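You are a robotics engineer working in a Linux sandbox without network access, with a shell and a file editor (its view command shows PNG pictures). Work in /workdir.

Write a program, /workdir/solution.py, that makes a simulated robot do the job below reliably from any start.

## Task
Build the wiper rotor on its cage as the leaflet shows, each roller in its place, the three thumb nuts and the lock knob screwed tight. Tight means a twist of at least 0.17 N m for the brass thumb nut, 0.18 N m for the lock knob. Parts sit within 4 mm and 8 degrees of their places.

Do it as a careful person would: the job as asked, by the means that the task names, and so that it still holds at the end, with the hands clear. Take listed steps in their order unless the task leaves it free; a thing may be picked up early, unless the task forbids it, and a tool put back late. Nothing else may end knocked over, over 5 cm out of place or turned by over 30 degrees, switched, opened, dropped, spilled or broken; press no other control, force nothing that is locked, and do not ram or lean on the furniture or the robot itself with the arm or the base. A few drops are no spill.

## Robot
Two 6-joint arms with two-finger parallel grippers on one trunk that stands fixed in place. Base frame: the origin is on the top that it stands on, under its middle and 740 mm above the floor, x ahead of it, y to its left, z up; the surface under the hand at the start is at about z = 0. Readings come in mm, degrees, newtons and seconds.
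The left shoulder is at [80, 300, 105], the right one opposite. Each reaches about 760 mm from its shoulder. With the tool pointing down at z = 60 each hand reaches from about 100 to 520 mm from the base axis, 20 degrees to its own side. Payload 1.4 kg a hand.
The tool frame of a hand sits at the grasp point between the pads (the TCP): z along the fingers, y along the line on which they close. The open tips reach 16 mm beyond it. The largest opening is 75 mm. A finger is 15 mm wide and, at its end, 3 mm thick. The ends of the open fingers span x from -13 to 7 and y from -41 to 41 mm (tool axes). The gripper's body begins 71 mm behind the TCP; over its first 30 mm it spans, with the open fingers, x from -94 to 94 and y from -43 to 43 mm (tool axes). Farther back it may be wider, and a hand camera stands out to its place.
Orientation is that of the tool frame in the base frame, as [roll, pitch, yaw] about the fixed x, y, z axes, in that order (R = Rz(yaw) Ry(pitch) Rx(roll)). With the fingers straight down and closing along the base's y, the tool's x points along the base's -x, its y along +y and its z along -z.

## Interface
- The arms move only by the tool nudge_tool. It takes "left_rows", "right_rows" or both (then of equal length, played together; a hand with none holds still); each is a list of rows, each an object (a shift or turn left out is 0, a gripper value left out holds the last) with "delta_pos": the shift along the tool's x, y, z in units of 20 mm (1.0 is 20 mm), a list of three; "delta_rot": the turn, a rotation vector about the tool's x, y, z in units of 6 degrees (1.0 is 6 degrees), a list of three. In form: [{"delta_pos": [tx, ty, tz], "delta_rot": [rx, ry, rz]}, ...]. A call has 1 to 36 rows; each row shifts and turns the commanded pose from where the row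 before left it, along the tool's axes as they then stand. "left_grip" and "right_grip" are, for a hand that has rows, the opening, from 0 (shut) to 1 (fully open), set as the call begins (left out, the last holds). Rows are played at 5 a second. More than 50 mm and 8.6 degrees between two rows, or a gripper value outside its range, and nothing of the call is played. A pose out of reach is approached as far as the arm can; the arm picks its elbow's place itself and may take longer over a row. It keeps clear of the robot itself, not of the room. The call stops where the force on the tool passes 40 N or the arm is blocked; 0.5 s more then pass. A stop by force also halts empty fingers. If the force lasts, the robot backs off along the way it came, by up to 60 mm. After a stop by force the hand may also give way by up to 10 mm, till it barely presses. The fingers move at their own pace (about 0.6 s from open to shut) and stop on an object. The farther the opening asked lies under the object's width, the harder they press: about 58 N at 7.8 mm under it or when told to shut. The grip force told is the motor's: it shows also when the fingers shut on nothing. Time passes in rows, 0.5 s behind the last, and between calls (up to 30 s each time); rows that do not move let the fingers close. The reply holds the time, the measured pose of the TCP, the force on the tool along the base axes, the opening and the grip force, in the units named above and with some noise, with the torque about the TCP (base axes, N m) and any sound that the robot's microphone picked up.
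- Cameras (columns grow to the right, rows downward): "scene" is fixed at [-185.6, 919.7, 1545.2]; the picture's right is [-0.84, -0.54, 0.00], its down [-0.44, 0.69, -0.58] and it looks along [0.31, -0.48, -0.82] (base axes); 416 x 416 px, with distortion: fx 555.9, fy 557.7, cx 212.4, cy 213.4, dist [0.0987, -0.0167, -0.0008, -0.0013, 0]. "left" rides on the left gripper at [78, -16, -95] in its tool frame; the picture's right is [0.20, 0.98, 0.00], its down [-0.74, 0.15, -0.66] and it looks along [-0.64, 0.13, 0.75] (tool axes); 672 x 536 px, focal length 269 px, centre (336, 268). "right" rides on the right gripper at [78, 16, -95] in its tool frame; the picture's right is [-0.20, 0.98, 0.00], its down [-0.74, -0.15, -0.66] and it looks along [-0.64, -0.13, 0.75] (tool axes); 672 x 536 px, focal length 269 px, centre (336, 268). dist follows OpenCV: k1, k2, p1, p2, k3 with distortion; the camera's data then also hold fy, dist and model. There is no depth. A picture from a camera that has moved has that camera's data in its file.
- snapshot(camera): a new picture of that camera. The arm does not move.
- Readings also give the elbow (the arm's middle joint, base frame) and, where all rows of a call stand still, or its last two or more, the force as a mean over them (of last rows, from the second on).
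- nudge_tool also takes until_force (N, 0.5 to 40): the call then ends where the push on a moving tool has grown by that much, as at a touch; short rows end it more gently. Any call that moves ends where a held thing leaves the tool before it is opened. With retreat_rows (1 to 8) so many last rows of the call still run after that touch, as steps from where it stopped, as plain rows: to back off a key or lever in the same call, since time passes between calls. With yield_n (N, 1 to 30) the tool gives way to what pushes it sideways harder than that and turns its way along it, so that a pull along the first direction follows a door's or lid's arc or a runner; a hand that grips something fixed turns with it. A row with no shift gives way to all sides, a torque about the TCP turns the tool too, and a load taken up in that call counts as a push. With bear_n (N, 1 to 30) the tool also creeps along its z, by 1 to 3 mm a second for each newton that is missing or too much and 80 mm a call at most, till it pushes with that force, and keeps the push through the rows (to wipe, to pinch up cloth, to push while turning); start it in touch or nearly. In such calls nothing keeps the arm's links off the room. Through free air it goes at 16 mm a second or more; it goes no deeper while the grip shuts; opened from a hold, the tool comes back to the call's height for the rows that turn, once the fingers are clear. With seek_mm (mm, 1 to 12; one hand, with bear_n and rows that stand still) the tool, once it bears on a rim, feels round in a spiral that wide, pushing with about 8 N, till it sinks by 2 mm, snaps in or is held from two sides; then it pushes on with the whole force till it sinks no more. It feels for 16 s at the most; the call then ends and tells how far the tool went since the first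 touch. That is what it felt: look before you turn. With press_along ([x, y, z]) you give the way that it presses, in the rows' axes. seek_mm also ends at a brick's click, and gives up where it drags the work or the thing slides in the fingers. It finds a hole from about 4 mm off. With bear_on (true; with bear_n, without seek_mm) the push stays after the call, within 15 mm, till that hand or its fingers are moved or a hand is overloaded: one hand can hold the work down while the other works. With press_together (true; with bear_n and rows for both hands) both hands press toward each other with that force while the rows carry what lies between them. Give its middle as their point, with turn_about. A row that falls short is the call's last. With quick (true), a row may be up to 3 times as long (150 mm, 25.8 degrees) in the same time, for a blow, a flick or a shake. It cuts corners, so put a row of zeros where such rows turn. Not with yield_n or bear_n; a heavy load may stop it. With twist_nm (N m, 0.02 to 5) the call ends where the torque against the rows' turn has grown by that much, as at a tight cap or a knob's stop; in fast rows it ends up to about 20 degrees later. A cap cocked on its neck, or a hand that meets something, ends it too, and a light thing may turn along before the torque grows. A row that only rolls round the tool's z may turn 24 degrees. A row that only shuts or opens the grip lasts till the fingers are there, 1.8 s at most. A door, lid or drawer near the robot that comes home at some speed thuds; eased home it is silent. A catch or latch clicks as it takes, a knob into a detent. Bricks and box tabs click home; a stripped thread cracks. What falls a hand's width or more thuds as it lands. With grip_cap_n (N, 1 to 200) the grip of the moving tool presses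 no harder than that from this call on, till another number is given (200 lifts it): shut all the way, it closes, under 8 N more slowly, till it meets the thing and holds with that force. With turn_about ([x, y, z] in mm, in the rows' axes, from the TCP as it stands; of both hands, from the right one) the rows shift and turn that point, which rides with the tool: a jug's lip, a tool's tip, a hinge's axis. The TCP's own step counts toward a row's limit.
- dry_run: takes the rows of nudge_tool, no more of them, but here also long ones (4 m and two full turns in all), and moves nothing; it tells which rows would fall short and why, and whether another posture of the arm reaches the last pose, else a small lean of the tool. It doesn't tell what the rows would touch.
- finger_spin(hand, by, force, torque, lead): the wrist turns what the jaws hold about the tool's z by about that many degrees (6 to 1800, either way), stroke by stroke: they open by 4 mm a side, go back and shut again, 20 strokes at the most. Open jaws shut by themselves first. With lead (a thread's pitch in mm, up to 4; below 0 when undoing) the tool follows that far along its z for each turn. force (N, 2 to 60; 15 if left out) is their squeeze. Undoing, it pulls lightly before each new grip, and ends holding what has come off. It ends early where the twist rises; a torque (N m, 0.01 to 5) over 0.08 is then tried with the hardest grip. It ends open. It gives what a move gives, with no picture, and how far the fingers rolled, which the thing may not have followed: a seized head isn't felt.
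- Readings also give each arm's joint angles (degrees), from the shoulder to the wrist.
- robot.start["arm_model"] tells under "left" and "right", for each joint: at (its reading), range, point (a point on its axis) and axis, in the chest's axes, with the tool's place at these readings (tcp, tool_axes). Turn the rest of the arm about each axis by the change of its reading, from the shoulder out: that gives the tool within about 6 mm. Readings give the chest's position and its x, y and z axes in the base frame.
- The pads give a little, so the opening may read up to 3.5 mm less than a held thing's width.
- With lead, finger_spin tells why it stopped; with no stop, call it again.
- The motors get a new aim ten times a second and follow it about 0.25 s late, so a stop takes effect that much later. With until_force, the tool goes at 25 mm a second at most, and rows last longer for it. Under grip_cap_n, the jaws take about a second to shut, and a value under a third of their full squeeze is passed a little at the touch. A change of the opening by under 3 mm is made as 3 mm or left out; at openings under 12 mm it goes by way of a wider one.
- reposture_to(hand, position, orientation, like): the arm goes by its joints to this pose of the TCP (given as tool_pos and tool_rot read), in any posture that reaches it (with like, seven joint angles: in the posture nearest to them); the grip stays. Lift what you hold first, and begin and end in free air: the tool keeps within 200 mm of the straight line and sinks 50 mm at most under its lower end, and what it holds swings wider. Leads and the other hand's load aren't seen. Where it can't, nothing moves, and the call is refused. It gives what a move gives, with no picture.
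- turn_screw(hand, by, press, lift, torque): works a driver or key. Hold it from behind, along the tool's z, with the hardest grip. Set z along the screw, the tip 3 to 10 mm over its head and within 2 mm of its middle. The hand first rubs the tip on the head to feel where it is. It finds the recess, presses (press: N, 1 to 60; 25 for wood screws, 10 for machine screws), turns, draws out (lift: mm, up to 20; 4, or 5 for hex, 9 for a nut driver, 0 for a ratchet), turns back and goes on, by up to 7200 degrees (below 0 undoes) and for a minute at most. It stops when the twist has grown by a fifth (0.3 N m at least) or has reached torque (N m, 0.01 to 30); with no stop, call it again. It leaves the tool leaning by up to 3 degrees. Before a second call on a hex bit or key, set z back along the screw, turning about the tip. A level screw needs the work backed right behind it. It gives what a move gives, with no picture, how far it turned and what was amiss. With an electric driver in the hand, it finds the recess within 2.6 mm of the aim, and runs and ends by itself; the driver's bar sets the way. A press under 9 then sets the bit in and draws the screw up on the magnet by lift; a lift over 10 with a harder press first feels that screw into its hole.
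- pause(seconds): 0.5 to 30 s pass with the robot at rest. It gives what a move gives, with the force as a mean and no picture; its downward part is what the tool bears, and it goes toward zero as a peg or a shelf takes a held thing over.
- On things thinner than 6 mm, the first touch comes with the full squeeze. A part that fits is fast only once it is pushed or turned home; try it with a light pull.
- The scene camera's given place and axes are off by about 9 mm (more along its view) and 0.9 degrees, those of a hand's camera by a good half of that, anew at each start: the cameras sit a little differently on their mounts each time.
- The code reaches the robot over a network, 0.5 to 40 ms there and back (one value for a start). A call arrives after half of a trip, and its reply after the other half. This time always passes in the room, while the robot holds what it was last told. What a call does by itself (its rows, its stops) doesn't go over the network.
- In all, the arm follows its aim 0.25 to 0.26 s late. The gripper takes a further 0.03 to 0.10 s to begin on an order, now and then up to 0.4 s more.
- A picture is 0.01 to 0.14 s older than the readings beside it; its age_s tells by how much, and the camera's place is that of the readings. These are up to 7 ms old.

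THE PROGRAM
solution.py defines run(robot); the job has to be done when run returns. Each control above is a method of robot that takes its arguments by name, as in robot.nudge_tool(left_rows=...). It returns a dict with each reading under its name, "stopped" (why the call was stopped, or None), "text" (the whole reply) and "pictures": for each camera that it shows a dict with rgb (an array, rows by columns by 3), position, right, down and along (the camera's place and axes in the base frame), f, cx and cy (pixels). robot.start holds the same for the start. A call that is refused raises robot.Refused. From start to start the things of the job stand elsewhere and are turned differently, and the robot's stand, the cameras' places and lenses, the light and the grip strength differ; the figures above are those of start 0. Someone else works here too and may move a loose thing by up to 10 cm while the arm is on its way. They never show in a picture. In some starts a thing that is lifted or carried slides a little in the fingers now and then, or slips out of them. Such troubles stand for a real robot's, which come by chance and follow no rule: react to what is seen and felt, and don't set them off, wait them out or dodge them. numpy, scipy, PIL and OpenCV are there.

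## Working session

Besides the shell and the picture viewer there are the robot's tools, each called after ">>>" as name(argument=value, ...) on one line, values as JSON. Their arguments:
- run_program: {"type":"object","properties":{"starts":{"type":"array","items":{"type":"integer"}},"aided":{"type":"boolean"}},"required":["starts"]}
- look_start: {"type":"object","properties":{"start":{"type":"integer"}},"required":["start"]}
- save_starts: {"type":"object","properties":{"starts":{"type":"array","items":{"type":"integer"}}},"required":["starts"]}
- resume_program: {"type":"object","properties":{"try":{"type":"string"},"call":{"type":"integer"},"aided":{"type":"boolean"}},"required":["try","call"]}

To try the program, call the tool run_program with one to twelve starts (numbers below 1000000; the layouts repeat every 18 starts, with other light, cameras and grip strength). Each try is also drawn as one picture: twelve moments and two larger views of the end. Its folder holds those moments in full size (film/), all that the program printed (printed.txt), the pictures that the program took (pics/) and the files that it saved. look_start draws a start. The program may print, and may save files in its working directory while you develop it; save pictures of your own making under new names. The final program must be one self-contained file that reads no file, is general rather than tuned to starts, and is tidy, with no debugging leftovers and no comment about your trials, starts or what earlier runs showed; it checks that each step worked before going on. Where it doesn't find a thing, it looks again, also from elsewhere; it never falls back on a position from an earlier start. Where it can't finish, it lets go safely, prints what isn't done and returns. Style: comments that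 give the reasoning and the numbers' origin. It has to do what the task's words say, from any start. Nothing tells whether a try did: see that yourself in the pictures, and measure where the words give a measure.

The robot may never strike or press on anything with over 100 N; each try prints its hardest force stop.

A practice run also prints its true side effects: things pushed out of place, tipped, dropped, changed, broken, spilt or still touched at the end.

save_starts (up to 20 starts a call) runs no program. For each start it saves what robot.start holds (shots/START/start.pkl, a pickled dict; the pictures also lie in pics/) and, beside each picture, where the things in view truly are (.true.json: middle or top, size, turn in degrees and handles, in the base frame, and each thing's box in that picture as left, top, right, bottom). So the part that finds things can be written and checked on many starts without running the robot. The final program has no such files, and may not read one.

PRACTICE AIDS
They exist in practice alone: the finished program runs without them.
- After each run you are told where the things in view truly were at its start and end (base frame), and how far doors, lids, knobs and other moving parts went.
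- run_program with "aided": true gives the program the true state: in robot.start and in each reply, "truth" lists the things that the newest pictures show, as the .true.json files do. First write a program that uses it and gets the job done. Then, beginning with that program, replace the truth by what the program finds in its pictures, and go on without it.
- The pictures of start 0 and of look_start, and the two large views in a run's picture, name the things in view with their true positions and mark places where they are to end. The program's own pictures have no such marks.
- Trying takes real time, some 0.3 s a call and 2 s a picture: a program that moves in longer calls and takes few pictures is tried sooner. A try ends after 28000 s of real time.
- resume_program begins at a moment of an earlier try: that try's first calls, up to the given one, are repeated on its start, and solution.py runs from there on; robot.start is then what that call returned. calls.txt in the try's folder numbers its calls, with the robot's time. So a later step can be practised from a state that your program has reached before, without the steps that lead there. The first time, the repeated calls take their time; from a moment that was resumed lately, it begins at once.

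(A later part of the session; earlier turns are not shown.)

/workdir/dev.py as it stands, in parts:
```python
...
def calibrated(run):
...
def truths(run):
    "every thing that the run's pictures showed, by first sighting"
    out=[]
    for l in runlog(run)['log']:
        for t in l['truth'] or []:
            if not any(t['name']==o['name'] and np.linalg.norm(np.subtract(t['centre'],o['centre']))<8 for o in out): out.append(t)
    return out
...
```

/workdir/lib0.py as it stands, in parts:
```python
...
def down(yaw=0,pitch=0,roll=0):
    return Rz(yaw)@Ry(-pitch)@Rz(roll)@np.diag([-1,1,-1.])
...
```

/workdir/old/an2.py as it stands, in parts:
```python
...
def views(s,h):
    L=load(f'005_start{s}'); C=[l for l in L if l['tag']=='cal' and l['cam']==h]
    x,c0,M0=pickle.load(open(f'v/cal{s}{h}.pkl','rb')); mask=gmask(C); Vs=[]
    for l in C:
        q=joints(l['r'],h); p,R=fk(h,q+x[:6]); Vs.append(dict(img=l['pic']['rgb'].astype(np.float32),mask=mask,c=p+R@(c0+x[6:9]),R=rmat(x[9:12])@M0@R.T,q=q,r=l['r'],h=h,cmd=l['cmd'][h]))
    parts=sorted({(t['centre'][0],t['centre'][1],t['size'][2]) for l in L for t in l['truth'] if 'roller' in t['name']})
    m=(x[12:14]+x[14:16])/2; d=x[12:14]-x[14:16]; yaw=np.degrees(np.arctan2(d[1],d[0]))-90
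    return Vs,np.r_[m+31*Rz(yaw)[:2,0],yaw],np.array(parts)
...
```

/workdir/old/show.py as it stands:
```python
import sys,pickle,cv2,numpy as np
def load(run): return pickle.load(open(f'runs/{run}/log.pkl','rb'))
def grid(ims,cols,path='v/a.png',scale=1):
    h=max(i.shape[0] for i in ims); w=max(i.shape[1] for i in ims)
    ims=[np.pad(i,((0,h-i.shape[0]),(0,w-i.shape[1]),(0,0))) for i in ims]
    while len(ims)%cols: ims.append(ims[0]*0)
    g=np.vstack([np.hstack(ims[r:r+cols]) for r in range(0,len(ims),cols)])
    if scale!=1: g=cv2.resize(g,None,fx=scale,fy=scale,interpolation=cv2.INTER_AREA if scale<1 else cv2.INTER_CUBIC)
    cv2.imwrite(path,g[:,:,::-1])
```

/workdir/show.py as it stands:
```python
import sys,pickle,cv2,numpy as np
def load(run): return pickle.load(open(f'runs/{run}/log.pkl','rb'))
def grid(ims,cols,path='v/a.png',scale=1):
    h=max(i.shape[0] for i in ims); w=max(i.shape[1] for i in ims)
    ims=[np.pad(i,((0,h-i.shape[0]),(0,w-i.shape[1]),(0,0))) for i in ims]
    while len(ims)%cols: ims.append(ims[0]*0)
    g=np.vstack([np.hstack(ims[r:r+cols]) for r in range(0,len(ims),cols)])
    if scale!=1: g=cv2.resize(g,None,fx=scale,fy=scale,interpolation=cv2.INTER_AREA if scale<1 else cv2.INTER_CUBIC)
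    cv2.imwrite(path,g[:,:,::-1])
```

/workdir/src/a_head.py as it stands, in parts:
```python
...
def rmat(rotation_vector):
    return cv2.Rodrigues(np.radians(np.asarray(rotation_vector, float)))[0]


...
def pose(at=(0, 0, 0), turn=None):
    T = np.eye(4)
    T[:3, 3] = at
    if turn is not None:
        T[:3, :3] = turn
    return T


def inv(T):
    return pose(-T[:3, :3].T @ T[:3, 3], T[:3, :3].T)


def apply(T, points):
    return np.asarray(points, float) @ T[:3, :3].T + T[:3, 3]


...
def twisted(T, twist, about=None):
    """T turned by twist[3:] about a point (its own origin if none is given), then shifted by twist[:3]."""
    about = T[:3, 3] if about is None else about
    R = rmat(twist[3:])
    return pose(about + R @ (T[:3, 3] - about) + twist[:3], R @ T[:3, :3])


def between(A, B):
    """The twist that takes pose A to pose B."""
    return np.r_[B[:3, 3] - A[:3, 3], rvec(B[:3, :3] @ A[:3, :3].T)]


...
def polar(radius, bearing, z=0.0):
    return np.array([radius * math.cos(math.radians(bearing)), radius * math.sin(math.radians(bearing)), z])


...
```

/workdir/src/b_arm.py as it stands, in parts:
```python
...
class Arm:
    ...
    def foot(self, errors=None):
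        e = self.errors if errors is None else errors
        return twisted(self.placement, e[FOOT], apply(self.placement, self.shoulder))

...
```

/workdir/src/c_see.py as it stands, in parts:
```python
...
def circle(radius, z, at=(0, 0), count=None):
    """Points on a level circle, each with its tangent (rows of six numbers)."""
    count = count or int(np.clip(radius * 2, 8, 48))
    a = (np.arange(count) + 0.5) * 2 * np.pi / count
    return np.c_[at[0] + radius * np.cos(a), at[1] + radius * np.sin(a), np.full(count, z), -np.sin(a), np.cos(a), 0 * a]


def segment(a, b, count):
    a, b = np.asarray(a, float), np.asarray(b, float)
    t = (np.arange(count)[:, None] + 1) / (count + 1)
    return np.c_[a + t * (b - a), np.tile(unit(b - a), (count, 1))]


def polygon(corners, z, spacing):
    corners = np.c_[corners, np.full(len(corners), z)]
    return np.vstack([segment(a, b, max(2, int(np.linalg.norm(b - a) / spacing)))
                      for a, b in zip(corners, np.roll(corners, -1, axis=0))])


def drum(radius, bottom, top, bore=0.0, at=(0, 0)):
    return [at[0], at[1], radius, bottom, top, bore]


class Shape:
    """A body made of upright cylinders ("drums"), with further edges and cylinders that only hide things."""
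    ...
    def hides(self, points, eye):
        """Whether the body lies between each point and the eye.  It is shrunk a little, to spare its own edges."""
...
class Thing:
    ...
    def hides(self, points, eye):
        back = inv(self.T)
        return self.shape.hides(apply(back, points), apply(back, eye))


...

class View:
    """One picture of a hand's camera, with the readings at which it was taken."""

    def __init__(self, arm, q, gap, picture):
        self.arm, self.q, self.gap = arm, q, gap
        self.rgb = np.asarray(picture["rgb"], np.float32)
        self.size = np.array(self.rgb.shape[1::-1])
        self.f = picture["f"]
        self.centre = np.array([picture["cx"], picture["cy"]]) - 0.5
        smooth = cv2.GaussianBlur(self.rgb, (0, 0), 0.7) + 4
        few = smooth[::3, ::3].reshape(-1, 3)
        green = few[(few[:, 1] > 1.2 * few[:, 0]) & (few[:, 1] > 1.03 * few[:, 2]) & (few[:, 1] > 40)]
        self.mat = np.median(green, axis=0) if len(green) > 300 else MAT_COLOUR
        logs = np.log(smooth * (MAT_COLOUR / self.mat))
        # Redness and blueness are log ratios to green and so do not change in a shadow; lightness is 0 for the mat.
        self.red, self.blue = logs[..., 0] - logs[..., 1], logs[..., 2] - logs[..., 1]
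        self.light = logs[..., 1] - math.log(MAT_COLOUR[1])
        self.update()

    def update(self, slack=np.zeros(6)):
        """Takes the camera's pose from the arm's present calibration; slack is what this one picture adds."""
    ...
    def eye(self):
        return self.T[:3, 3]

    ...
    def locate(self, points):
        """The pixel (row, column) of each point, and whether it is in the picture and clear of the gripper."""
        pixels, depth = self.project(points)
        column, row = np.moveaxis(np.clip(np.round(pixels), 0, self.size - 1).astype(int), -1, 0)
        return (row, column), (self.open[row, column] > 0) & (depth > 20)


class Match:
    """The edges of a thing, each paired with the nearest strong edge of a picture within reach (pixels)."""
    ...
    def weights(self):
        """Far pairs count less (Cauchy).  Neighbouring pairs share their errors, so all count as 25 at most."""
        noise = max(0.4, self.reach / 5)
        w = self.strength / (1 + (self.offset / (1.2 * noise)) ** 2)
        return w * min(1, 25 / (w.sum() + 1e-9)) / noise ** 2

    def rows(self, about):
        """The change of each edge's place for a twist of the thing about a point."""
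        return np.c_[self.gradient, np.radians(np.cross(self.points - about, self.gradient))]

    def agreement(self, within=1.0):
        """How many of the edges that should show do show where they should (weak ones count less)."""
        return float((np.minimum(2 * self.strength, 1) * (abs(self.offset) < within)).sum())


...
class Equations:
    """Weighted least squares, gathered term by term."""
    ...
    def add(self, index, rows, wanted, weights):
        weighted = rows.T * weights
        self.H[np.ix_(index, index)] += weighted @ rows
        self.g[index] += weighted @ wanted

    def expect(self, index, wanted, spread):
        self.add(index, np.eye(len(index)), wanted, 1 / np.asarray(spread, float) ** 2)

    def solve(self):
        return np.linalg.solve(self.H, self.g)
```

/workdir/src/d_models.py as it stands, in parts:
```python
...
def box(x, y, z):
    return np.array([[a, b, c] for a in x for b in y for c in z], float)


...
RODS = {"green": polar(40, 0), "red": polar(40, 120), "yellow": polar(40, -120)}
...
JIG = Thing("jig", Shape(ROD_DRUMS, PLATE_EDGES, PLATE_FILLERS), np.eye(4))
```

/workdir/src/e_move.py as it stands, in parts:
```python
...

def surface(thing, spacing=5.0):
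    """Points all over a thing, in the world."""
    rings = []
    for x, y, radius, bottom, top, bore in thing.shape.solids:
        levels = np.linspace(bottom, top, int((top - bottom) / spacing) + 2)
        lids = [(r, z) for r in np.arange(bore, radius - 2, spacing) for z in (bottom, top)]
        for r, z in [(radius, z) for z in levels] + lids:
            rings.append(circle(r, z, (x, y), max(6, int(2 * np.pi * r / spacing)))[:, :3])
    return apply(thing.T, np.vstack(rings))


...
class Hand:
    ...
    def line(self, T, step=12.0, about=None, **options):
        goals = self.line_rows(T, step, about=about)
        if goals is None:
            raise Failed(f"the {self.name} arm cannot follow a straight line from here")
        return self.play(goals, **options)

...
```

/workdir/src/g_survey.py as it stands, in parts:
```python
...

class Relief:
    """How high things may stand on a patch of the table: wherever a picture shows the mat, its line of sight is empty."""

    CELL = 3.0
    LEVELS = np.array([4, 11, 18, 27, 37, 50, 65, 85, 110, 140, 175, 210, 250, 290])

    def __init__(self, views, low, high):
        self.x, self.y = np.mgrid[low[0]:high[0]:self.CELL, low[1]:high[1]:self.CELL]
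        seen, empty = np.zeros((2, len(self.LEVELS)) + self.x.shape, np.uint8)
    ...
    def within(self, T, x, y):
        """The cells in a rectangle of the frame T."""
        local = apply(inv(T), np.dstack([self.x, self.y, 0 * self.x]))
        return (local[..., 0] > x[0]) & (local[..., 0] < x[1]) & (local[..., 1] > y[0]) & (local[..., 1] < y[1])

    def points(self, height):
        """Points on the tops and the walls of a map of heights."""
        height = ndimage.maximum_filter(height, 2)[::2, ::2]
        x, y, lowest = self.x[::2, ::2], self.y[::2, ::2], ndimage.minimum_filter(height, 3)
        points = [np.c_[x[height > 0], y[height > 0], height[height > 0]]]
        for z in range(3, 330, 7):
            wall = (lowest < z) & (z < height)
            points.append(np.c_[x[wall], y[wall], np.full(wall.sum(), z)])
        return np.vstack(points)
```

View /workdir/v/a.png

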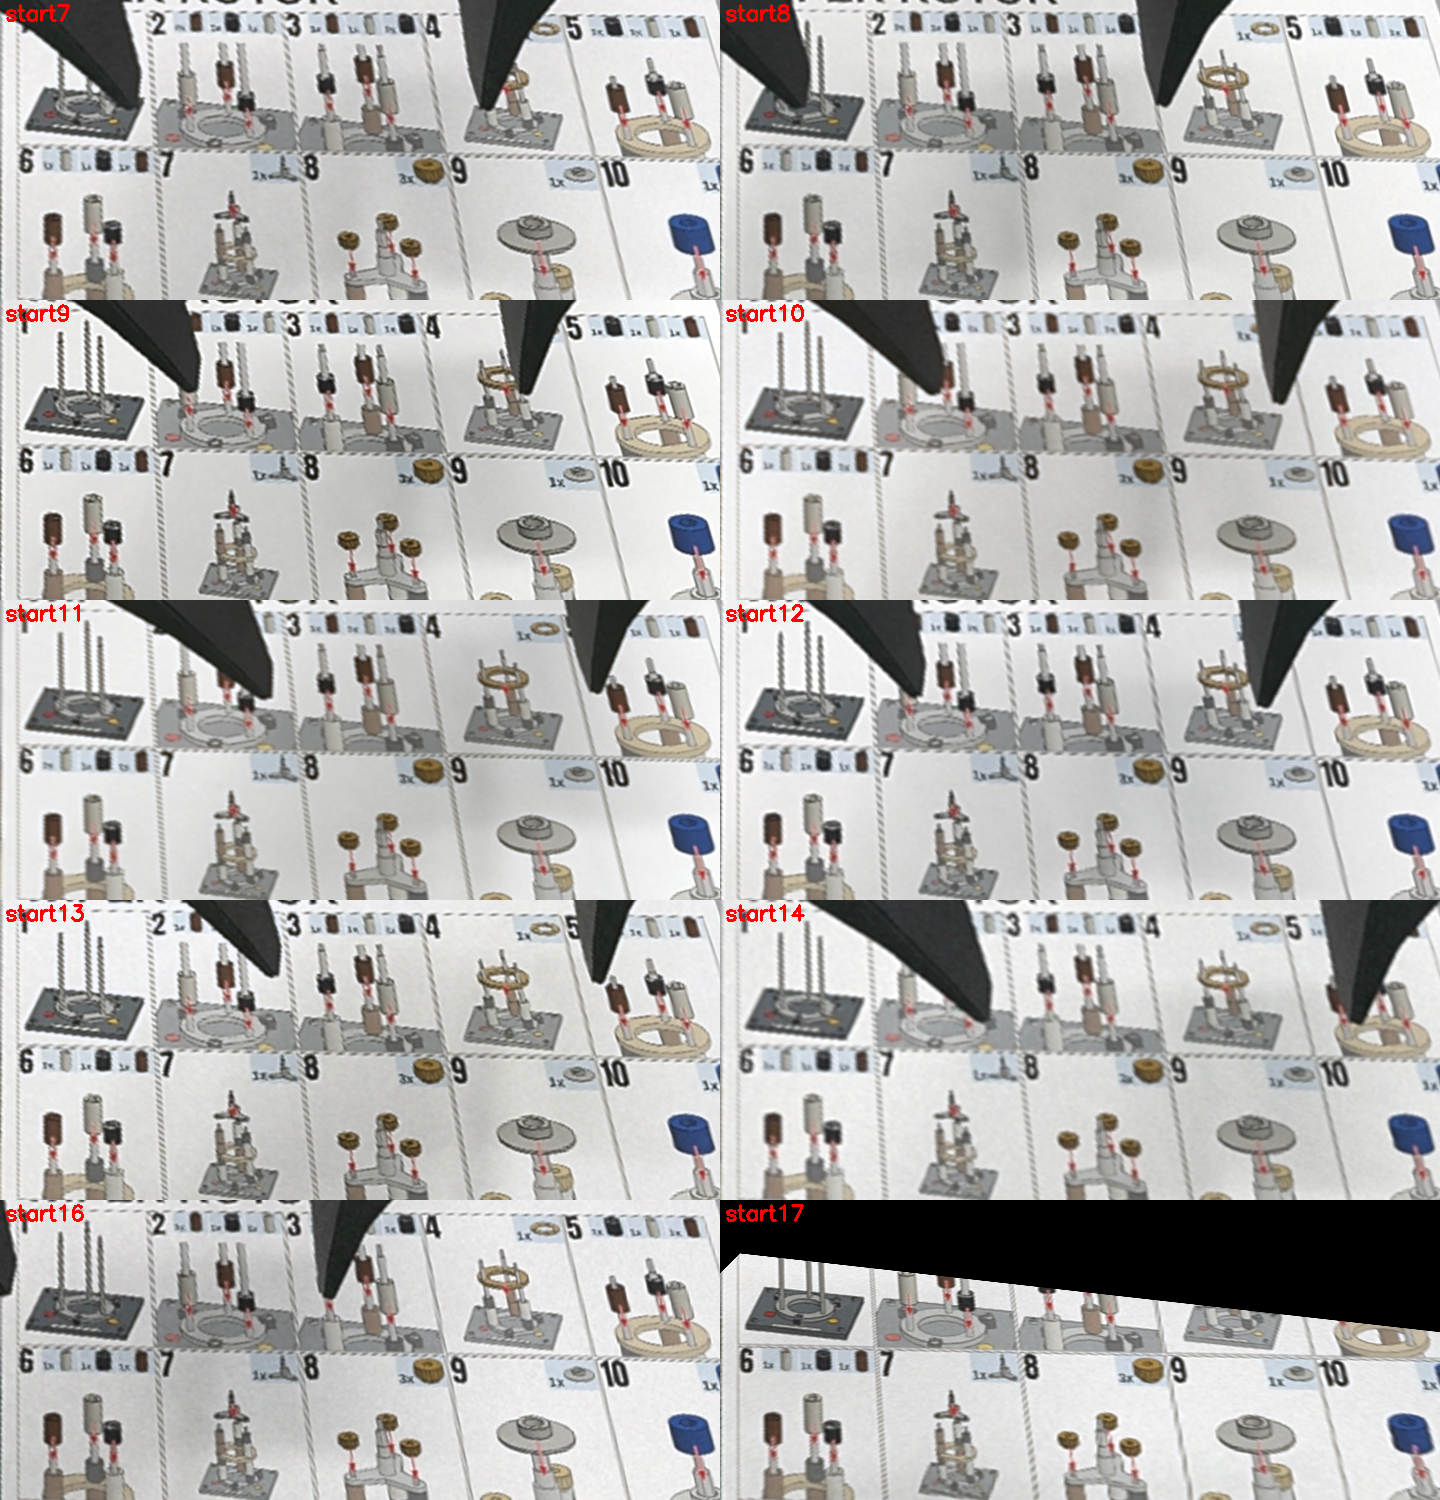

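```bash
cd /workdir && export OMP_NUM_THREADS=1 && cat >> src/d_models.py <<'E'


def hexagon(radius, z):
    return polygon([polar(radius, b)[:2] for b in range(0, 360, 60)], z, 1.7)


def spider_shape():
    edges, fillers = [hexagon(6.35, 60.5)], [drum(5.5, 41.6, 60.5)]
    edges += [segment(polar(6.35, b, 41.6), polar(6.35, b, 60.5), 4) for b in range(0, 360, 60)]
    for b in (0, 120, 240):
        one_arm = [circle(3.25, 6, (40, 0), 10)]
        for z in (0, 6):
            one_arm += [segment(polar(16.5, 60 * side, z), [41, 10.05 * side, z], 8) for side in (1, -1)]
            one_arm += [np.roll(circle(10.1, z, (40, 0), 20), 5, axis=0)[:10]]
        edges.append(np.vstack(one_arm) @ np.kron(np.eye(2), rmat(Z * b)).T)
        fillers += [drum(10.1, 0, 6, 3.25, polar(40, b))] + [drum(13.6 - r / 10, 0, 6, at=polar(r, b)) for r in (5, 11, 17, 22, 26)]
    return Shape([drum(9, 6, 28.2), drum(6.75, 28.2, 41.6), drum(2.9, 60.5, 72.2)], edges, fillers)


class Kind:
    """A sort of part.  Its frame has its origin in the middle of its underside, as it is to be mounted.

    It is gripped across "width", with the fingertips no lower than "reach".  It looks the same after a
    turn by "period" about its axis (0: after any turn), and "either_way" if it may also be upside down.
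    """

    def __init__(self, name, count, colour, shape, width, reach, period=0, either_way=False):
        self.name, self.count, self.colour, self.shape = name, count, colour, shape
        self.width, self.reach, self.period, self.either_way = width, reach, period, either_way
        solids = shape.solids
        self.height = solids[:, 4].max()
        self.radius = (np.hypot(solids[:, 0], solids[:, 1]) + solids[:, 2]).max()

    def at(self, T):
        return Thing(self, self.shape, T)


def roller(name, colour, height):
    return Kind(name + " roller", 4, colour, Shape([drum(10, 0, height, 4.5)]), 20, max(4, height - 24), either_way=True)


LONG, MEDIUM, SHORT = roller("long", "white", 42), roller("medium", "brown", 32), roller("short", "black", 22)
RING = Kind("guide ring", 1, "tan", Shape([drum(50, 0, 8, 30)], [circle(4.7, 8, at, 12) for at in RODS.values()]),
            20, 2, period=120, either_way=True)
SPIDER = Kind("drive spider", 1, "steel", spider_shape(), 18, 10, period=120)
NUT = Kind("thumb nut", 3, "brass", Shape([drum(11, 4.5, 13.8, 3.3), drum(6.5, 0, 4.5, 3.3)]), 22, 3.5)
DISC = Kind("spreader disc", 1, "steel", Shape([drum(28.2, 0, 2.2), drum(11.6, 4, 13, 7.2)], [], [drum(11.6, 0, 4, 7.2)]), 23, 6)
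COUPLING = Kind("hex coupling", 1, "blue", Shape([drum(14.1, 0, 20.2)], [hexagon(6.7, 20.2)]), 24.2, 4, period=60, either_way=True)
KNOB = Kind("lock knob", 1, "black", Shape([drum(15.1, 5, 13.2), drum(8, 0, 5)], [circle(13.1, 15.8)], [drum(13.1, 13.2, 15.8)]), 30, 3.5)
KINDS = [LONG, MEDIUM, SHORT, RING, SPIDER, NUT, DISC, COUPLING, KNOB]
E
python3 - <<'E'
s=open('/workdir/src/c_see.py').read()
s=s.rstrip()+'''


def fit(thing, views, spread, reaches=(4, 3, 2, 2), others=()):
    """Moves a thing onto its edges in the views.  The spread (a twist) says how far off it may be at first.

    Returns the share of its visible edges that then agree with the pictures, and their number.
    """
    start, index = thing.T, np.arange(6)
    for reach in reaches:
        equations = Equations(6)
        equations.expect(index, between(thing.T, start), spread)
        matches = [Match(view, thing, reach, others) for view in views]
        for match in matches:
            equations.add(index, match.rows(thing.at), match.offset, match.weights())
        thing.T = twisted(thing.T, equations.solve())
    count = sum(len(match.offset) for match in matches)
    return sum(match.agreement() for match in matches) / max(count, 1), count


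'''
open('/workdir/src/c_see.py','w').write(s)
E
cat >> dev.py <<'E'
RUNS={int(r.split('start')[1]):r for r in ['007_start0','007_start15','007_start17']+[f'008_start{i}' for i in (2,3,4,5,6)]+[f'012_start{i}' for i in (1,7,8,9,10,11,12,13,14,16)]}
RUNS=dict(sorted(RUNS.items()))
def kind_of(name): return [k for k in KINDS if k.name in name][0] if any(k.name in name for k in KINDS) else None
def world_truth(run,A):
    "true parts in the world frame, by the mean of both arms' idea of the base"
    out=[]
    for t in truths(run):
        k=kind_of(t['name'])
        if k: out.append((k,np.mean([apply(A[h].foot(),t['centre']) for h in A],axis=0)*[1,1,0],t))
    return out
E
cat > t1.py <<'E'
exec(open('dev.py').read())
import collections
S=collections.defaultdict(list); ims=[]
for s,run in RUNS.items():
    A,V=calibrated(run); views=V['left']+V['right']; W=world_truth(run,A); off=[]
    for k,c,t in W:
        if k in (RING,SPIDER): 
            if k is SPIDER: pts=c+np.array([polar(11,b,6) for b in range(0,360,30)]); vs=views
            else: pts=c+np.array([polar(40,b,t['centre'][2]+4) for b in range(0,360,30)]); vs=views
            ag=1
        else:
            th=k.at(pose(c)); vs=[v for v in views if v.locate(c+box((-15,15),(-15,15),(0,40)))[1].all()]
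            if not vs: print('unseen',s,k.name,t['centre']); continue
            ag,n=fit(th,vs,[8,8,.01,.01,.01,.01],(6,5,4,3,2,2)); off.append(th.at-c)
            r={DISC:20,KNOB:7,COUPLING:10.5}.get(k,7.3); pts=th.at+np.array([polar(r,b,3 if k is DISC else k.height) for b in range(0,360,30)])
            S['ag '+k.name].append([ag,len(vs),0])
        for v in vs:
            px,ok=v.locate(pts)
            if ok.all(): S[k.name].append([np.median(m[px]) for m in (v.red,v.blue,v.light)])
    print(s,len(W),np.median(off,0)[:2],np.abs(off).max(0)[:2],end=' | ')
    if s in (8,12,13,16):
        J=inv(A['left'].foot())[:3,3]; R=Relief(views,-J[:2]+[-120,-720],-J[:2]+[720,720])
        im=cv2.applyColorMap(np.clip(R.layers*22,0,255).astype(np.uint8),cv2.COLORMAP_TURBO)[...,::-1].copy(); im[R.seen<2]//=2
        ims.append(cv2.resize(im[::-1,::-1],None,fx=1.5,fy=1.5,interpolation=cv2.INTER_NEAREST))
print()
for k,a in sorted(S.items()): print(k,len(a),' '.join(str(np.percentile(np.array(a)[:,i],[0,3,50,97,100]).round(2)) for i in range(3 if k[:2]!='ag' else 2)))
grid(ims,2)
E
time python3 t1.py
```

```text
0 17 [ 0.08 -0.38] [5.3  3.08] | 1 17 [-2.1  -1.92] [5.25 3.31] | 2 20 [ 0.8  -1.98] [2.   3.85] | 3 17 [2.71 0.55] [8.71 2.45] | 4 17 [-1.52  1.52] [2.28 2.4 ] | 5 18 [ 2.54 -2.26] [4.16 3.26] | 6 18 [1.95 2.24] [5.31 4.47] | 7 18 [-2.14  0.26] [6.46 2.08] | 8 16 [ 2.54 -1.26] [4.96 6.98] | 9 17 [3.06 1.42] [4.6  2.69] | 10 19 [-0.37  0.04] [2.82 1.55] | 11 20 [ 3.35 -1.34] [5.51 4.22] | 12 16 [ 3.87 -0.37] [6.86 1.07] | 13 16 [-1.25  0.55] [2.6  2.06] | 14 19 [-2.63 -2.54] [6.71 5.14] | 15 18 [-4.14 -0.45] [8.29 1.49] | 16 16 [-2.83  0.36] [4.32 0.86] | 17 18 [-4.26 -1.1 ] [7.68 2.84] | 
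ag hex coupling 18 [0.19 0.22 0.46 0.98 0.98] [ 4.    5.53  9.   20.98 22.  ]
ag lock knob 2 [0.89 0.89 0.9  0.91 0.91] [6.   6.03 6.5  6.97 7.  ]
ag long roller 72 [0.21 0.23 0.94 0.99 0.99] [ 1.  6. 10. 20. 22.]
ag medium roller 72 [0.13 0.17 0.92 0.98 0.99] [ 3.    5.   10.   19.87 23.  ]
ag short roller 72 [0.17 0.24 0.84 0.97 0.98] [ 5.    5.13 10.   18.   19.  ]
ag spreader disc 18 [0.3  0.37 0.84 0.95 0.95] [ 1.    3.04  8.5  14.   14.  ]
ag thumb nut 27 [0.15 0.18 0.54 0.97 0.98] [ 6.    6.78 12.   16.66 19.  ]
drive spider 200 [-0.09 -0.07 -0.01  0.02  0.03] [-0.09 -0.07 -0.03 -0.01  0.  ] [-0.3  -0.18  0.11  0.63  0.8 ]
guide ring 228 [-0.22 -0.08  0.12  0.16  0.17] [-0.34 -0.33 -0.3  -0.21 -0.2 ] [-0.1   0.03  0.46  0.59  0.62]
hex coupling 206 [-0.56 -0.52 -0.37 -0.19 -0.16] [-0.17 -0.15  0.37  0.53  0.56] [-0.95 -0.46 -0.06  0.25  0.46]
lock knob 13 [-0.02 -0.02  0.01  0.03  0.03] [-0.02 -0.01  0.    0.01  0.01] [-0.82 -0.79 -0.38  0.07  0.13]
long roller 804 [-0.41 -0.32  0.    0.04  0.08] [-0.24 -0.17 -0.06 -0.01  0.04] [-1.3  -0.2   0.63  0.8   0.88]
medium roller 755 [-0.37 -0.33  0.26  0.36  0.4 ] [-0.44 -0.35 -0.28 -0.17 -0.01] [-1.1  -0.51 -0.2   0.    0.59]
short roller 752 [-0.39 -0.34 -0.07  0.    0.03] [-0.19 -0.17 -0.05  0.    0.03] [-1.38 -0.88 -0.58 -0.05  0.14]
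spreader disc 154 [-0.17 -0.11  0.    0.04  0.05] [-0.14 -0.1  -0.02  0.05  0.06] [-0.15 -0.08  0.59  0.91  0.94]
thumb nut 299 [-0.36 -0.33  0.15  0.26  0.28] [-0.92 -0.86 -0.63 -0.15  0.05] [-0.7  -0.34 -0.01  0.85  1.  ]
real	1m10.867s
user	1m10.293s
sys	0m2.106s
```

View /workdir/v/a.png

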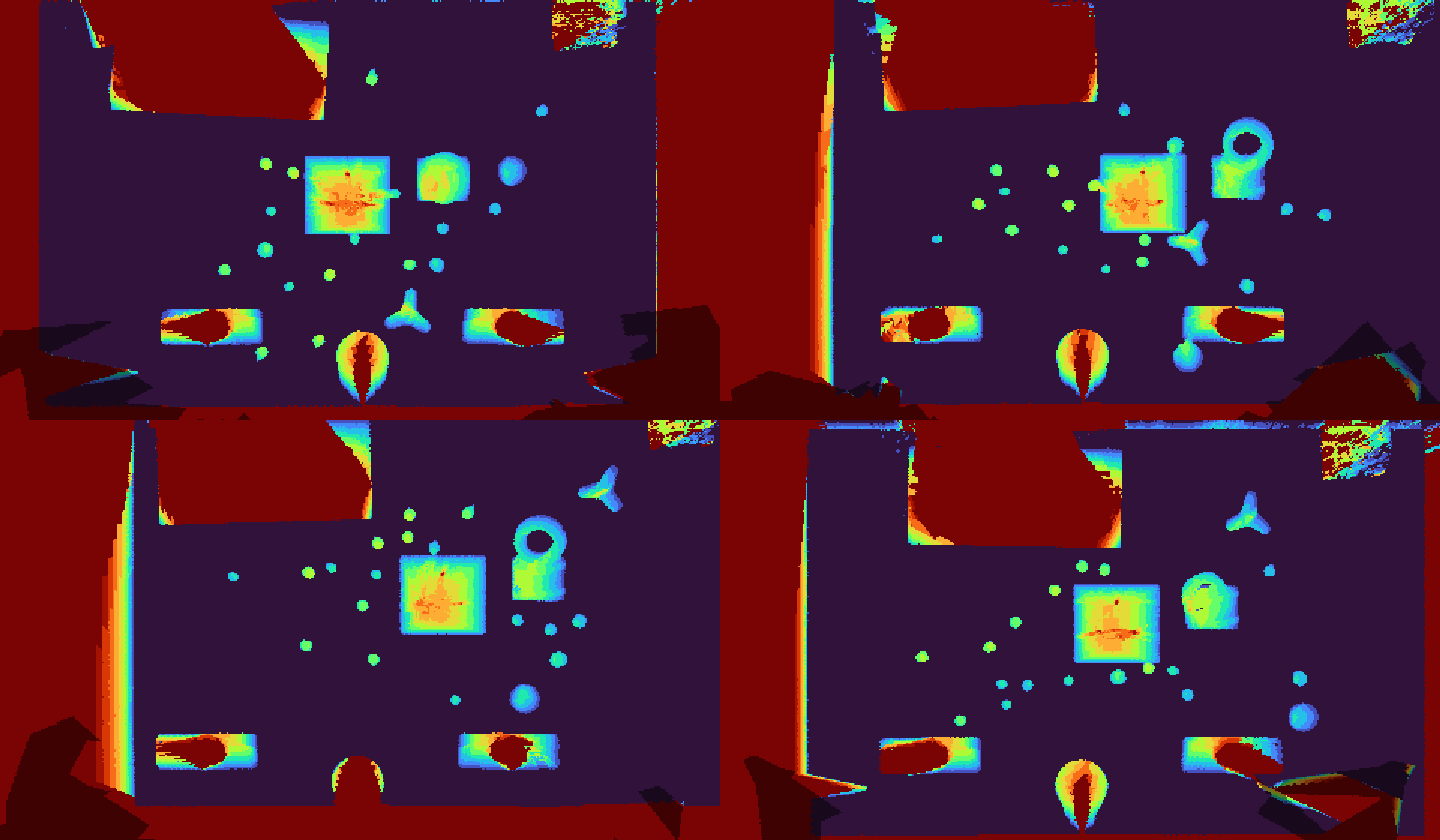

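```bash
cd /workdir && export OMP_NUM_THREADS=1 && python3 - <<'E'
s=open('src/g_survey.py').read()
i=s.index('class Relief:')
s=s[:i].rstrip()+'\n\n\n'
open('src/g_survey.py','w').write(s)
E
cat > src/h_find.py <<'E'
# ---------------------------------------------------------------- finding things on the table


class Patch:
    """A grid of cells over a piece of the table."""

    CELL = 3.0

    def __init__(self, low, high):
        self.x, self.y = np.mgrid[low[0]:high[0]:self.CELL, low[1]:high[1]:self.CELL]

    def from_above(self, view, image, z):
        """What an image of the view holds where each cell shows at the height z; 0 outside it."""
        lens = np.array([[view.f, 0, view.centre[0]], [0, view.f, view.centre[1]], [0, 0, 1]])
        back = inv(view.T)
        H = lens @ np.c_[back[:3, 1] * self.CELL, back[:3, 0] * self.CELL, apply(back, [self.x[0, 0], self.y[0, 0], z])]
        depth = H[2, 0] * np.arange(self.x.shape[1]) + H[2, 1] * np.arange(self.x.shape[0])[:, None] + H[2, 2]
        return cv2.warpPerspective(image, H, self.x.shape[::-1], flags=cv2.INTER_NEAREST | cv2.WARP_INVERSE_MAP) * (depth > 30)

    def count(self, views, colour, z):
        """For each cell, how many views see it at the height z, and how many of them see the colour there."""
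        marks = np.array([self.from_above(view, view.open * (1 + view.coloured(colour)), z) for view in views])
        return (marks > 0).sum(axis=0), (marks == 2).sum(axis=0)

    def near(self, at, radius):
        return np.hypot(self.x - at[0], self.y - at[1]) < radius

    def within(self, T, x, y):
        """The cells in a rectangle of the frame T."""
        local = apply(inv(T), np.dstack([self.x, self.y, 0 * self.x]))
        return (local[..., 0] > x[0]) & (local[..., 0] < x[1]) & (local[..., 1] > y[0]) & (local[..., 1] < y[1])

    def relief(self, views):
        """How high things may stand on each cell: wherever a picture shows the mat, its line of sight is empty."""
        levels = np.array([4, 11, 18, 27, 37, 50, 65, 85, 110, 140, 175, 210, 250, 290])
        seen, empty = np.swapaxes([self.count(views, "mat", z) for z in levels], 0, 1)
        # Shiny parts mirror the mat now and then, so of many pictures a few may disagree.
        return np.r_[0, levels[1:], 330][np.cumprod(empty <= seen // 8, axis=0).sum(axis=0)]

    def points(self, height):
        """Points on the tops and the walls of a map of heights."""
        height = ndimage.maximum_filter(height, 2)[::2, ::2]
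        x, y, lowest = self.x[::2, ::2], self.y[::2, ::2], ndimage.minimum_filter(height, 3)
        points = [np.c_[x[height > 0], y[height > 0], height[height > 0]]]
        for z in range(3, 330, 7):
            wall = (lowest < z) & (z < height)
            points.append(np.c_[x[wall], y[wall], np.full(wall.sum(), z)])
        return np.vstack(points)

    def spots(self, views, colour, z, bore, radius, count):
        """The best places for a round spot of a colour at the height z, with none of that colour just round it."""
        seen, hits = self.count(views, colour, z)
        size = int((radius + 8) / self.CELL)
        away = np.hypot(*np.mgrid[-size:size + 1, -size:size + 1]) * self.CELL
        spot, halo = (away >= bore) & (away < radius), (away > radius + 2) & (away < radius + 8)
        score = cv2.filter2D(hits / np.maximum(seen, 1), -1, spot / spot.sum() - 0.7 * halo / halo.sum())
        score *= seen >= min(2, len(views))
        peaks = np.argwhere((score == ndimage.maximum_filter(score, 7)) & (score > 0.2))
        best = sorted(map(tuple, peaks), key=lambda cell: -score[cell])[:count]
        return [np.array([self.x[cell], self.y[cell], 0]) for cell in best]


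def good_views(thing, views, count=5):
    """The views that show most of a thing, from near by."""
    points = surface(thing, 9)
    shares = [view.locate(points)[1].mean() for view in views]
    ranked = sorted(zip(shares, views), key=lambda pair: np.linalg.norm(pair[1].eye - thing.at) / (pair[0] + 0.01) ** 3)
    return [view for share, view in ranked if share > 0.6][:count]


def colour_share(thing, views):
    """How much of a thing has its colour in the views.  Only its upper side counts, as the flanks mirror the mat."""
    points = surface(thing, 3, inset=1.2)
    tops = points[~thing.hides(points + Z * 1.0, thing.at + Z * 5000)]
    tops = tops[cKDTree(tops[:, :2]).query(tops[:, :2], 6)[1].T[tops[cKDTree(tops[:, :2]).query(tops[:, :2], 6)[1], 2].argmax(axis=1), np.arange(len(tops))]]
    shares = [view.coloured(thing.kind.colour)[pixel][clear].mean()
              for view in views for pixel, clear in [view.locate(tops)] if clear.any()]
    return float(np.median(shares)) if shares else 0.0


ON_TABLE = np.array([8, 8, 0.01, 0.01, 0.01, 20])  # how far off a first guess of a standing part may be
ANYHOW = np.array([8, 8, 8, 10, 10, 20])


def best_turn(thing, views, period, step, others):
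    """Turns a thing about the upright through its middle to where its edges fit best."""
    middle = apply(thing.T, Z * thing.kind.height / 2)
    axis = thing.T[:3, 2] if abs(thing.T[2, 2]) > 0.9 else Z
    turned = [thing.kind.at(twisted(thing.T, np.r_[0, 0, 0, axis * by], middle)) for by in np.arange(0, period, step)]
    thing.T = max(turned, key=lambda t: sum(Match(view, t, 3, others).weights().sum() + Match(view, t, 3, others).agreement(1.5) for view in views)).T


def examine(kind, T, views, others):
    """Fits a part of this kind, from a rough pose, to the views.  Returns how well it fits (0 to 1) and the part."""
    part = kind.at(T)
    views = good_views(part, views)
    if not views:
        return 0.0, part
    spread = ANYHOW if kind is RING else ON_TABLE
    if kind is SPIDER:
        best_turn(part, views[:2], 120, 8, others)
    fit(part, views, spread, (10, 8, 6, 5, 4, 3) if kind.radius > 40 else (6, 4, 3), others)
    if kind.period and kind is not SPIDER:
        best_turn(part, views[:3], kind.period, 6, others)
    share, _ = fit(part, views, spread, (3, 2, 2), others)
    return share * (0.4 + 0.6 * colour_share(part, views)), part


def find(kind, views, patch, others):
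    """Parts of a kind that stand on the patch, each with its score, best first."""
    z, bore, radius = kind.face
    found = [examine(kind, pose(at + Z * 8 * (kind is RING)), views, others)
             for at in patch.spots(views, kind.colour, z, bore, radius, kind.count + 4)]
    return sorted(found, key=lambda pair: -pair[0])


E
python3 - <<'E'
s=open('/workdir/src/c_see.py').read()
s=s.replace('''        self.update()

    def update''','''        self.masks = {}
        self.update()

    def coloured(self, colour):
        if colour not in self.masks:
            ranges = zip((self.red, self.blue, self.light), COLOURS[colour])
            self.masks[colour] = np.all([(low < value) & (value < high) for value, (low, high) in ranges], axis=0).astype(np.uint8)
        return self.masks[colour]

    def update''')
s=s.replace('''

class View:''','''# The ranges of redness, blueness and lightness (see View) that each material showed under many lights.
COLOURS = {"mat": [(-0.48, -0.22), (-0.28, -0.04), (-0.9, 0.5)],
           "white": [(-0.14, 0.1), (-0.17, 0.1), (0.05, 9)],
           "steel": [(-0.14, 0.1), (-0.14, 0.1), (-0.45, 9)],
           "black": [(-0.2, 0.1), (-0.13, 0.1), (-9, 0.1)],
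           "brown": [(0.1, 0.55), (-0.5, -0.1), (-9, 0.15)],
           "tan": [(0.02, 0.22), (-0.42, -0.14), (-0.1, 9)],
           "brass": [(-0.3, 0.4), (-9, -0.42), (-9, 9)],
           "blue": [(-9, -0.12), (0.12, 9), (-9, 9)]}


class View:''')
open('/workdir/src/c_see.py','w').write(s)
s=open('/workdir/src/e_move.py').read()
s=s.replace('''def surface(thing, spacing=5.0):''','''def surface(thing, spacing=5.0, inset=0.0):''').replace('''        levels = np.linspace(bottom, top,''','''        radius, bore = radius - inset, bore and bore + inset
        levels = np.linspace(bottom, top,''')
open('/workdir/src/e_move.py','w').write(s)
s=open('/workdir/src/d_models.py').read()
s=s.replace('''width, reach, period=0, either_way=False):''','''face, width, reach, period=0, either_way=False):''').replace('''self.name, self.count, self.colour, self.shape = name, count, colour, shape''','''self.name, self.count, self.colour, self.shape, self.face = name, count, colour, shape, face''')
s=s.replace('4.5)]), 20, max','4.5)]), (height, 4.5, 10), 20, max').replace('            20, 2, period','            (15, 30, 50), 20, 2, period').replace('spider_shape(), 18','spider_shape(), (6, 0, 20), 18').replace('3.3)]), 22','3.3)]), (14, 3, 11), 22').replace('7.2)]), 23','7.2)]), (3, 10, 28), 23').replace('20.2)]), 24.2','20.2)]), (20, 6, 14), 24.2').replace('15.8)]), 30','15.8)]), (15, 0, 15), 30')
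open('/workdir/src/d_models.py','w').write(s)
E
cat > t1.py <<'E'
exec(open('dev.py').read())
for s in map(int,sys.argv[1:]):
    run=RUNS[s]; A,V=calibrated(run); views=V['left']+V['right']; W=world_truth(run,A)
    J=inv(A['left'].foot())[:3,3]; P=Patch(-J[:2]+[-120,-720],-J[:2]+[720,720]); t0=time.time(); line=[]
    for k in KINDS:
        F=find(k,views,P,[JIG]); tw=[c for kk,c,t in W if kk is k]
        miss=sum(min([np.linalg.norm((p.at-c)[:2]) for sc,p in F[:k.count]]+[99])>11 for c in tw)
        line.append('%s %.2f/%.2f%s'%(k.name.split()[-1 if 'roller' not in k.name else 0][:4],F[k.count-1][0] if len(F)>=k.count else 0,F[k.count][0] if len(F)>k.count else 0,' MISS%d'%miss if miss else ''))
    print(s,' '.join(line),'%.0fs'%(time.time()-t0),flush=True)
E
(python3 t1.py 0 1 2 3 4 5 6 7 8 > v/o1.txt 2>&1 & python3 t1.py 9 10 11 12 13 14 15 16 17 > v/o2.txt 2>&1; wait); cat v/o1.txt v/o2.txt
```

```text
0 long 0.94/0.36 MISS3 medi 0.93/0.38 MISS3 shor 0.86/0.58 MISS2 ring 0.94/0.47 spid 0.24/0.22 MISS1 nut 0.92/0.25 disc 0.88/0.31 coup 0.98/0.00 knob 0.88/0.58 4s
1 long 0.97/0.52 medi 0.93/0.56 shor 0.90/0.61 ring 0.95/0.45 spid 0.33/0.25 MISS1 nut 0.95/0.29 disc 0.90/0.40 coup 0.95/0.00 knob 0.93/0.63 4s
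2 long 0.95/0.47 medi 0.94/0.46 shor 0.91/0.65 ring 0.95/0.19 spid 0.30/0.30 MISS1 nut 0.63/0.29 disc 0.89/0.32 coup 0.99/0.23 knob 0.93/0.28 5s
3 long 0.95/0.47 medi 0.89/0.36 shor 0.79/0.58 ring 0.95/0.47 spid 0.28/0.28 MISS1 nut 0.92/0.22 disc 0.83/0.42 coup 0.95/0.00 knob 0.93/0.39 4s
4 long 0.82/0.31 medi 0.92/0.41 shor 0.87/0.59 ring 0.95/0.52 spid 0.31/0.26 MISS1 nut 0.92/0.12 disc 0.87/0.69 coup 0.97/0.00 knob 0.89/0.47 6s
5 long 0.94/0.47 medi 0.95/0.40 shor 0.85/0.68 ring 0.93/0.00 spid 0.31/0.24 MISS1 nut 0.76/0.40 disc 0.93/0.54 coup 0.96/0.00 knob 0.95/0.63 3s
6 long 0.93/0.51 medi 0.93/0.45 shor 0.88/0.68 ring 0.96/0.07 spid 0.32/0.22 MISS1 nut 0.88/0.42 disc 0.88/0.47 coup 0.97/0.00 knob 0.96/0.30 3s
7 long 0.95/0.38 medi 0.93/0.32 shor 0.76/0.62 ring 0.92/0.22 spid 0.21/0.20 MISS1 nut 0.25/0.16 MISS1 disc 0.80/0.35 coup 0.88/0.00 knob 0.62/0.57 5s
8 long 0.88/0.49 medi 0.94/0.40 shor 0.89/0.68 ring 0.96/0.52 spid 0.28/0.23 MISS1 nut 0.92/0.29 disc 0.92/0.42 coup 0.95/0.00 knob 0.93/0.58 6s
9 long 0.93/0.40 medi 0.92/0.34 shor 0.82/0.60 ring 0.94/0.28 spid 0.28/0.18 MISS1 nut 0.94/0.27 disc 0.80/0.33 coup 0.93/0.00 knob 0.88/0.26 5s
10 long 0.91/0.35 MISS4 medi 0.93/0.36 MISS4 shor 0.78/0.56 MISS4 ring 0.92/0.06 MISS1 spid 0.29/0.18 MISS1 nut 0.90/0.32 MISS3 disc 0.84/0.27 MISS1 coup 0.94/0.00 MISS1 knob 0.85/0.35 6s
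11 long 0.90/0.45 medi 0.88/0.41 shor 0.94/0.56 ring 0.93/0.24 spid 0.38/0.29 MISS1 nut 0.96/0.29 disc 0.94/0.49 coup 0.99/0.00 knob 0.96/0.44 6s
12 long 0.97/0.27 medi 0.87/0.30 shor 0.84/0.55 ring 0.95/0.35 spid 0.34/0.26 MISS1 nut 0.22/0.13 disc 0.88/0.33 coup 0.92/0.00 knob 0.72/0.19 4s
13 long 0.97/0.36 medi 0.93/0.44 shor 0.83/0.53 ring 0.93/0.17 spid 0.20/0.19 MISS1 nut 0.88/0.22 disc 0.87/0.26 coup 0.94/0.00 knob 0.89/0.36 4s
14 long 0.93/0.42 medi 0.93/0.36 shor 0.75/0.60 ring 0.94/0.50 spid 0.28/0.26 MISS1 nut 0.93/0.27 disc 0.87/0.46 coup 0.96/0.00 knob 0.88/0.53 5s
15 long 0.96/0.62 medi 0.85/0.25 shor 0.70/0.39 ring 0.93/0.00 spid 0.23/0.20 MISS1 nut 0.88/0.31 disc 0.88/0.33 coup 0.87/0.00 knob 0.93/0.27 3s
16 long 0.93/0.58 medi 0.92/0.51 shor 0.94/0.67 ring 0.96/0.53 spid 0.41/0.33 MISS1 nut 0.90/0.27 disc 0.90/0.51 coup 0.97/0.00 knob 0.95/0.60 4s
17 long 0.81/0.28 medi 0.78/0.42 shor 0.72/0.51 ring 0.90/0.12 spid 0.32/0.19 MISS1 nut 0.84/0.29 disc 0.74/0.27 coup 0.88/0.00 knob 0.86/0.23 3s
```

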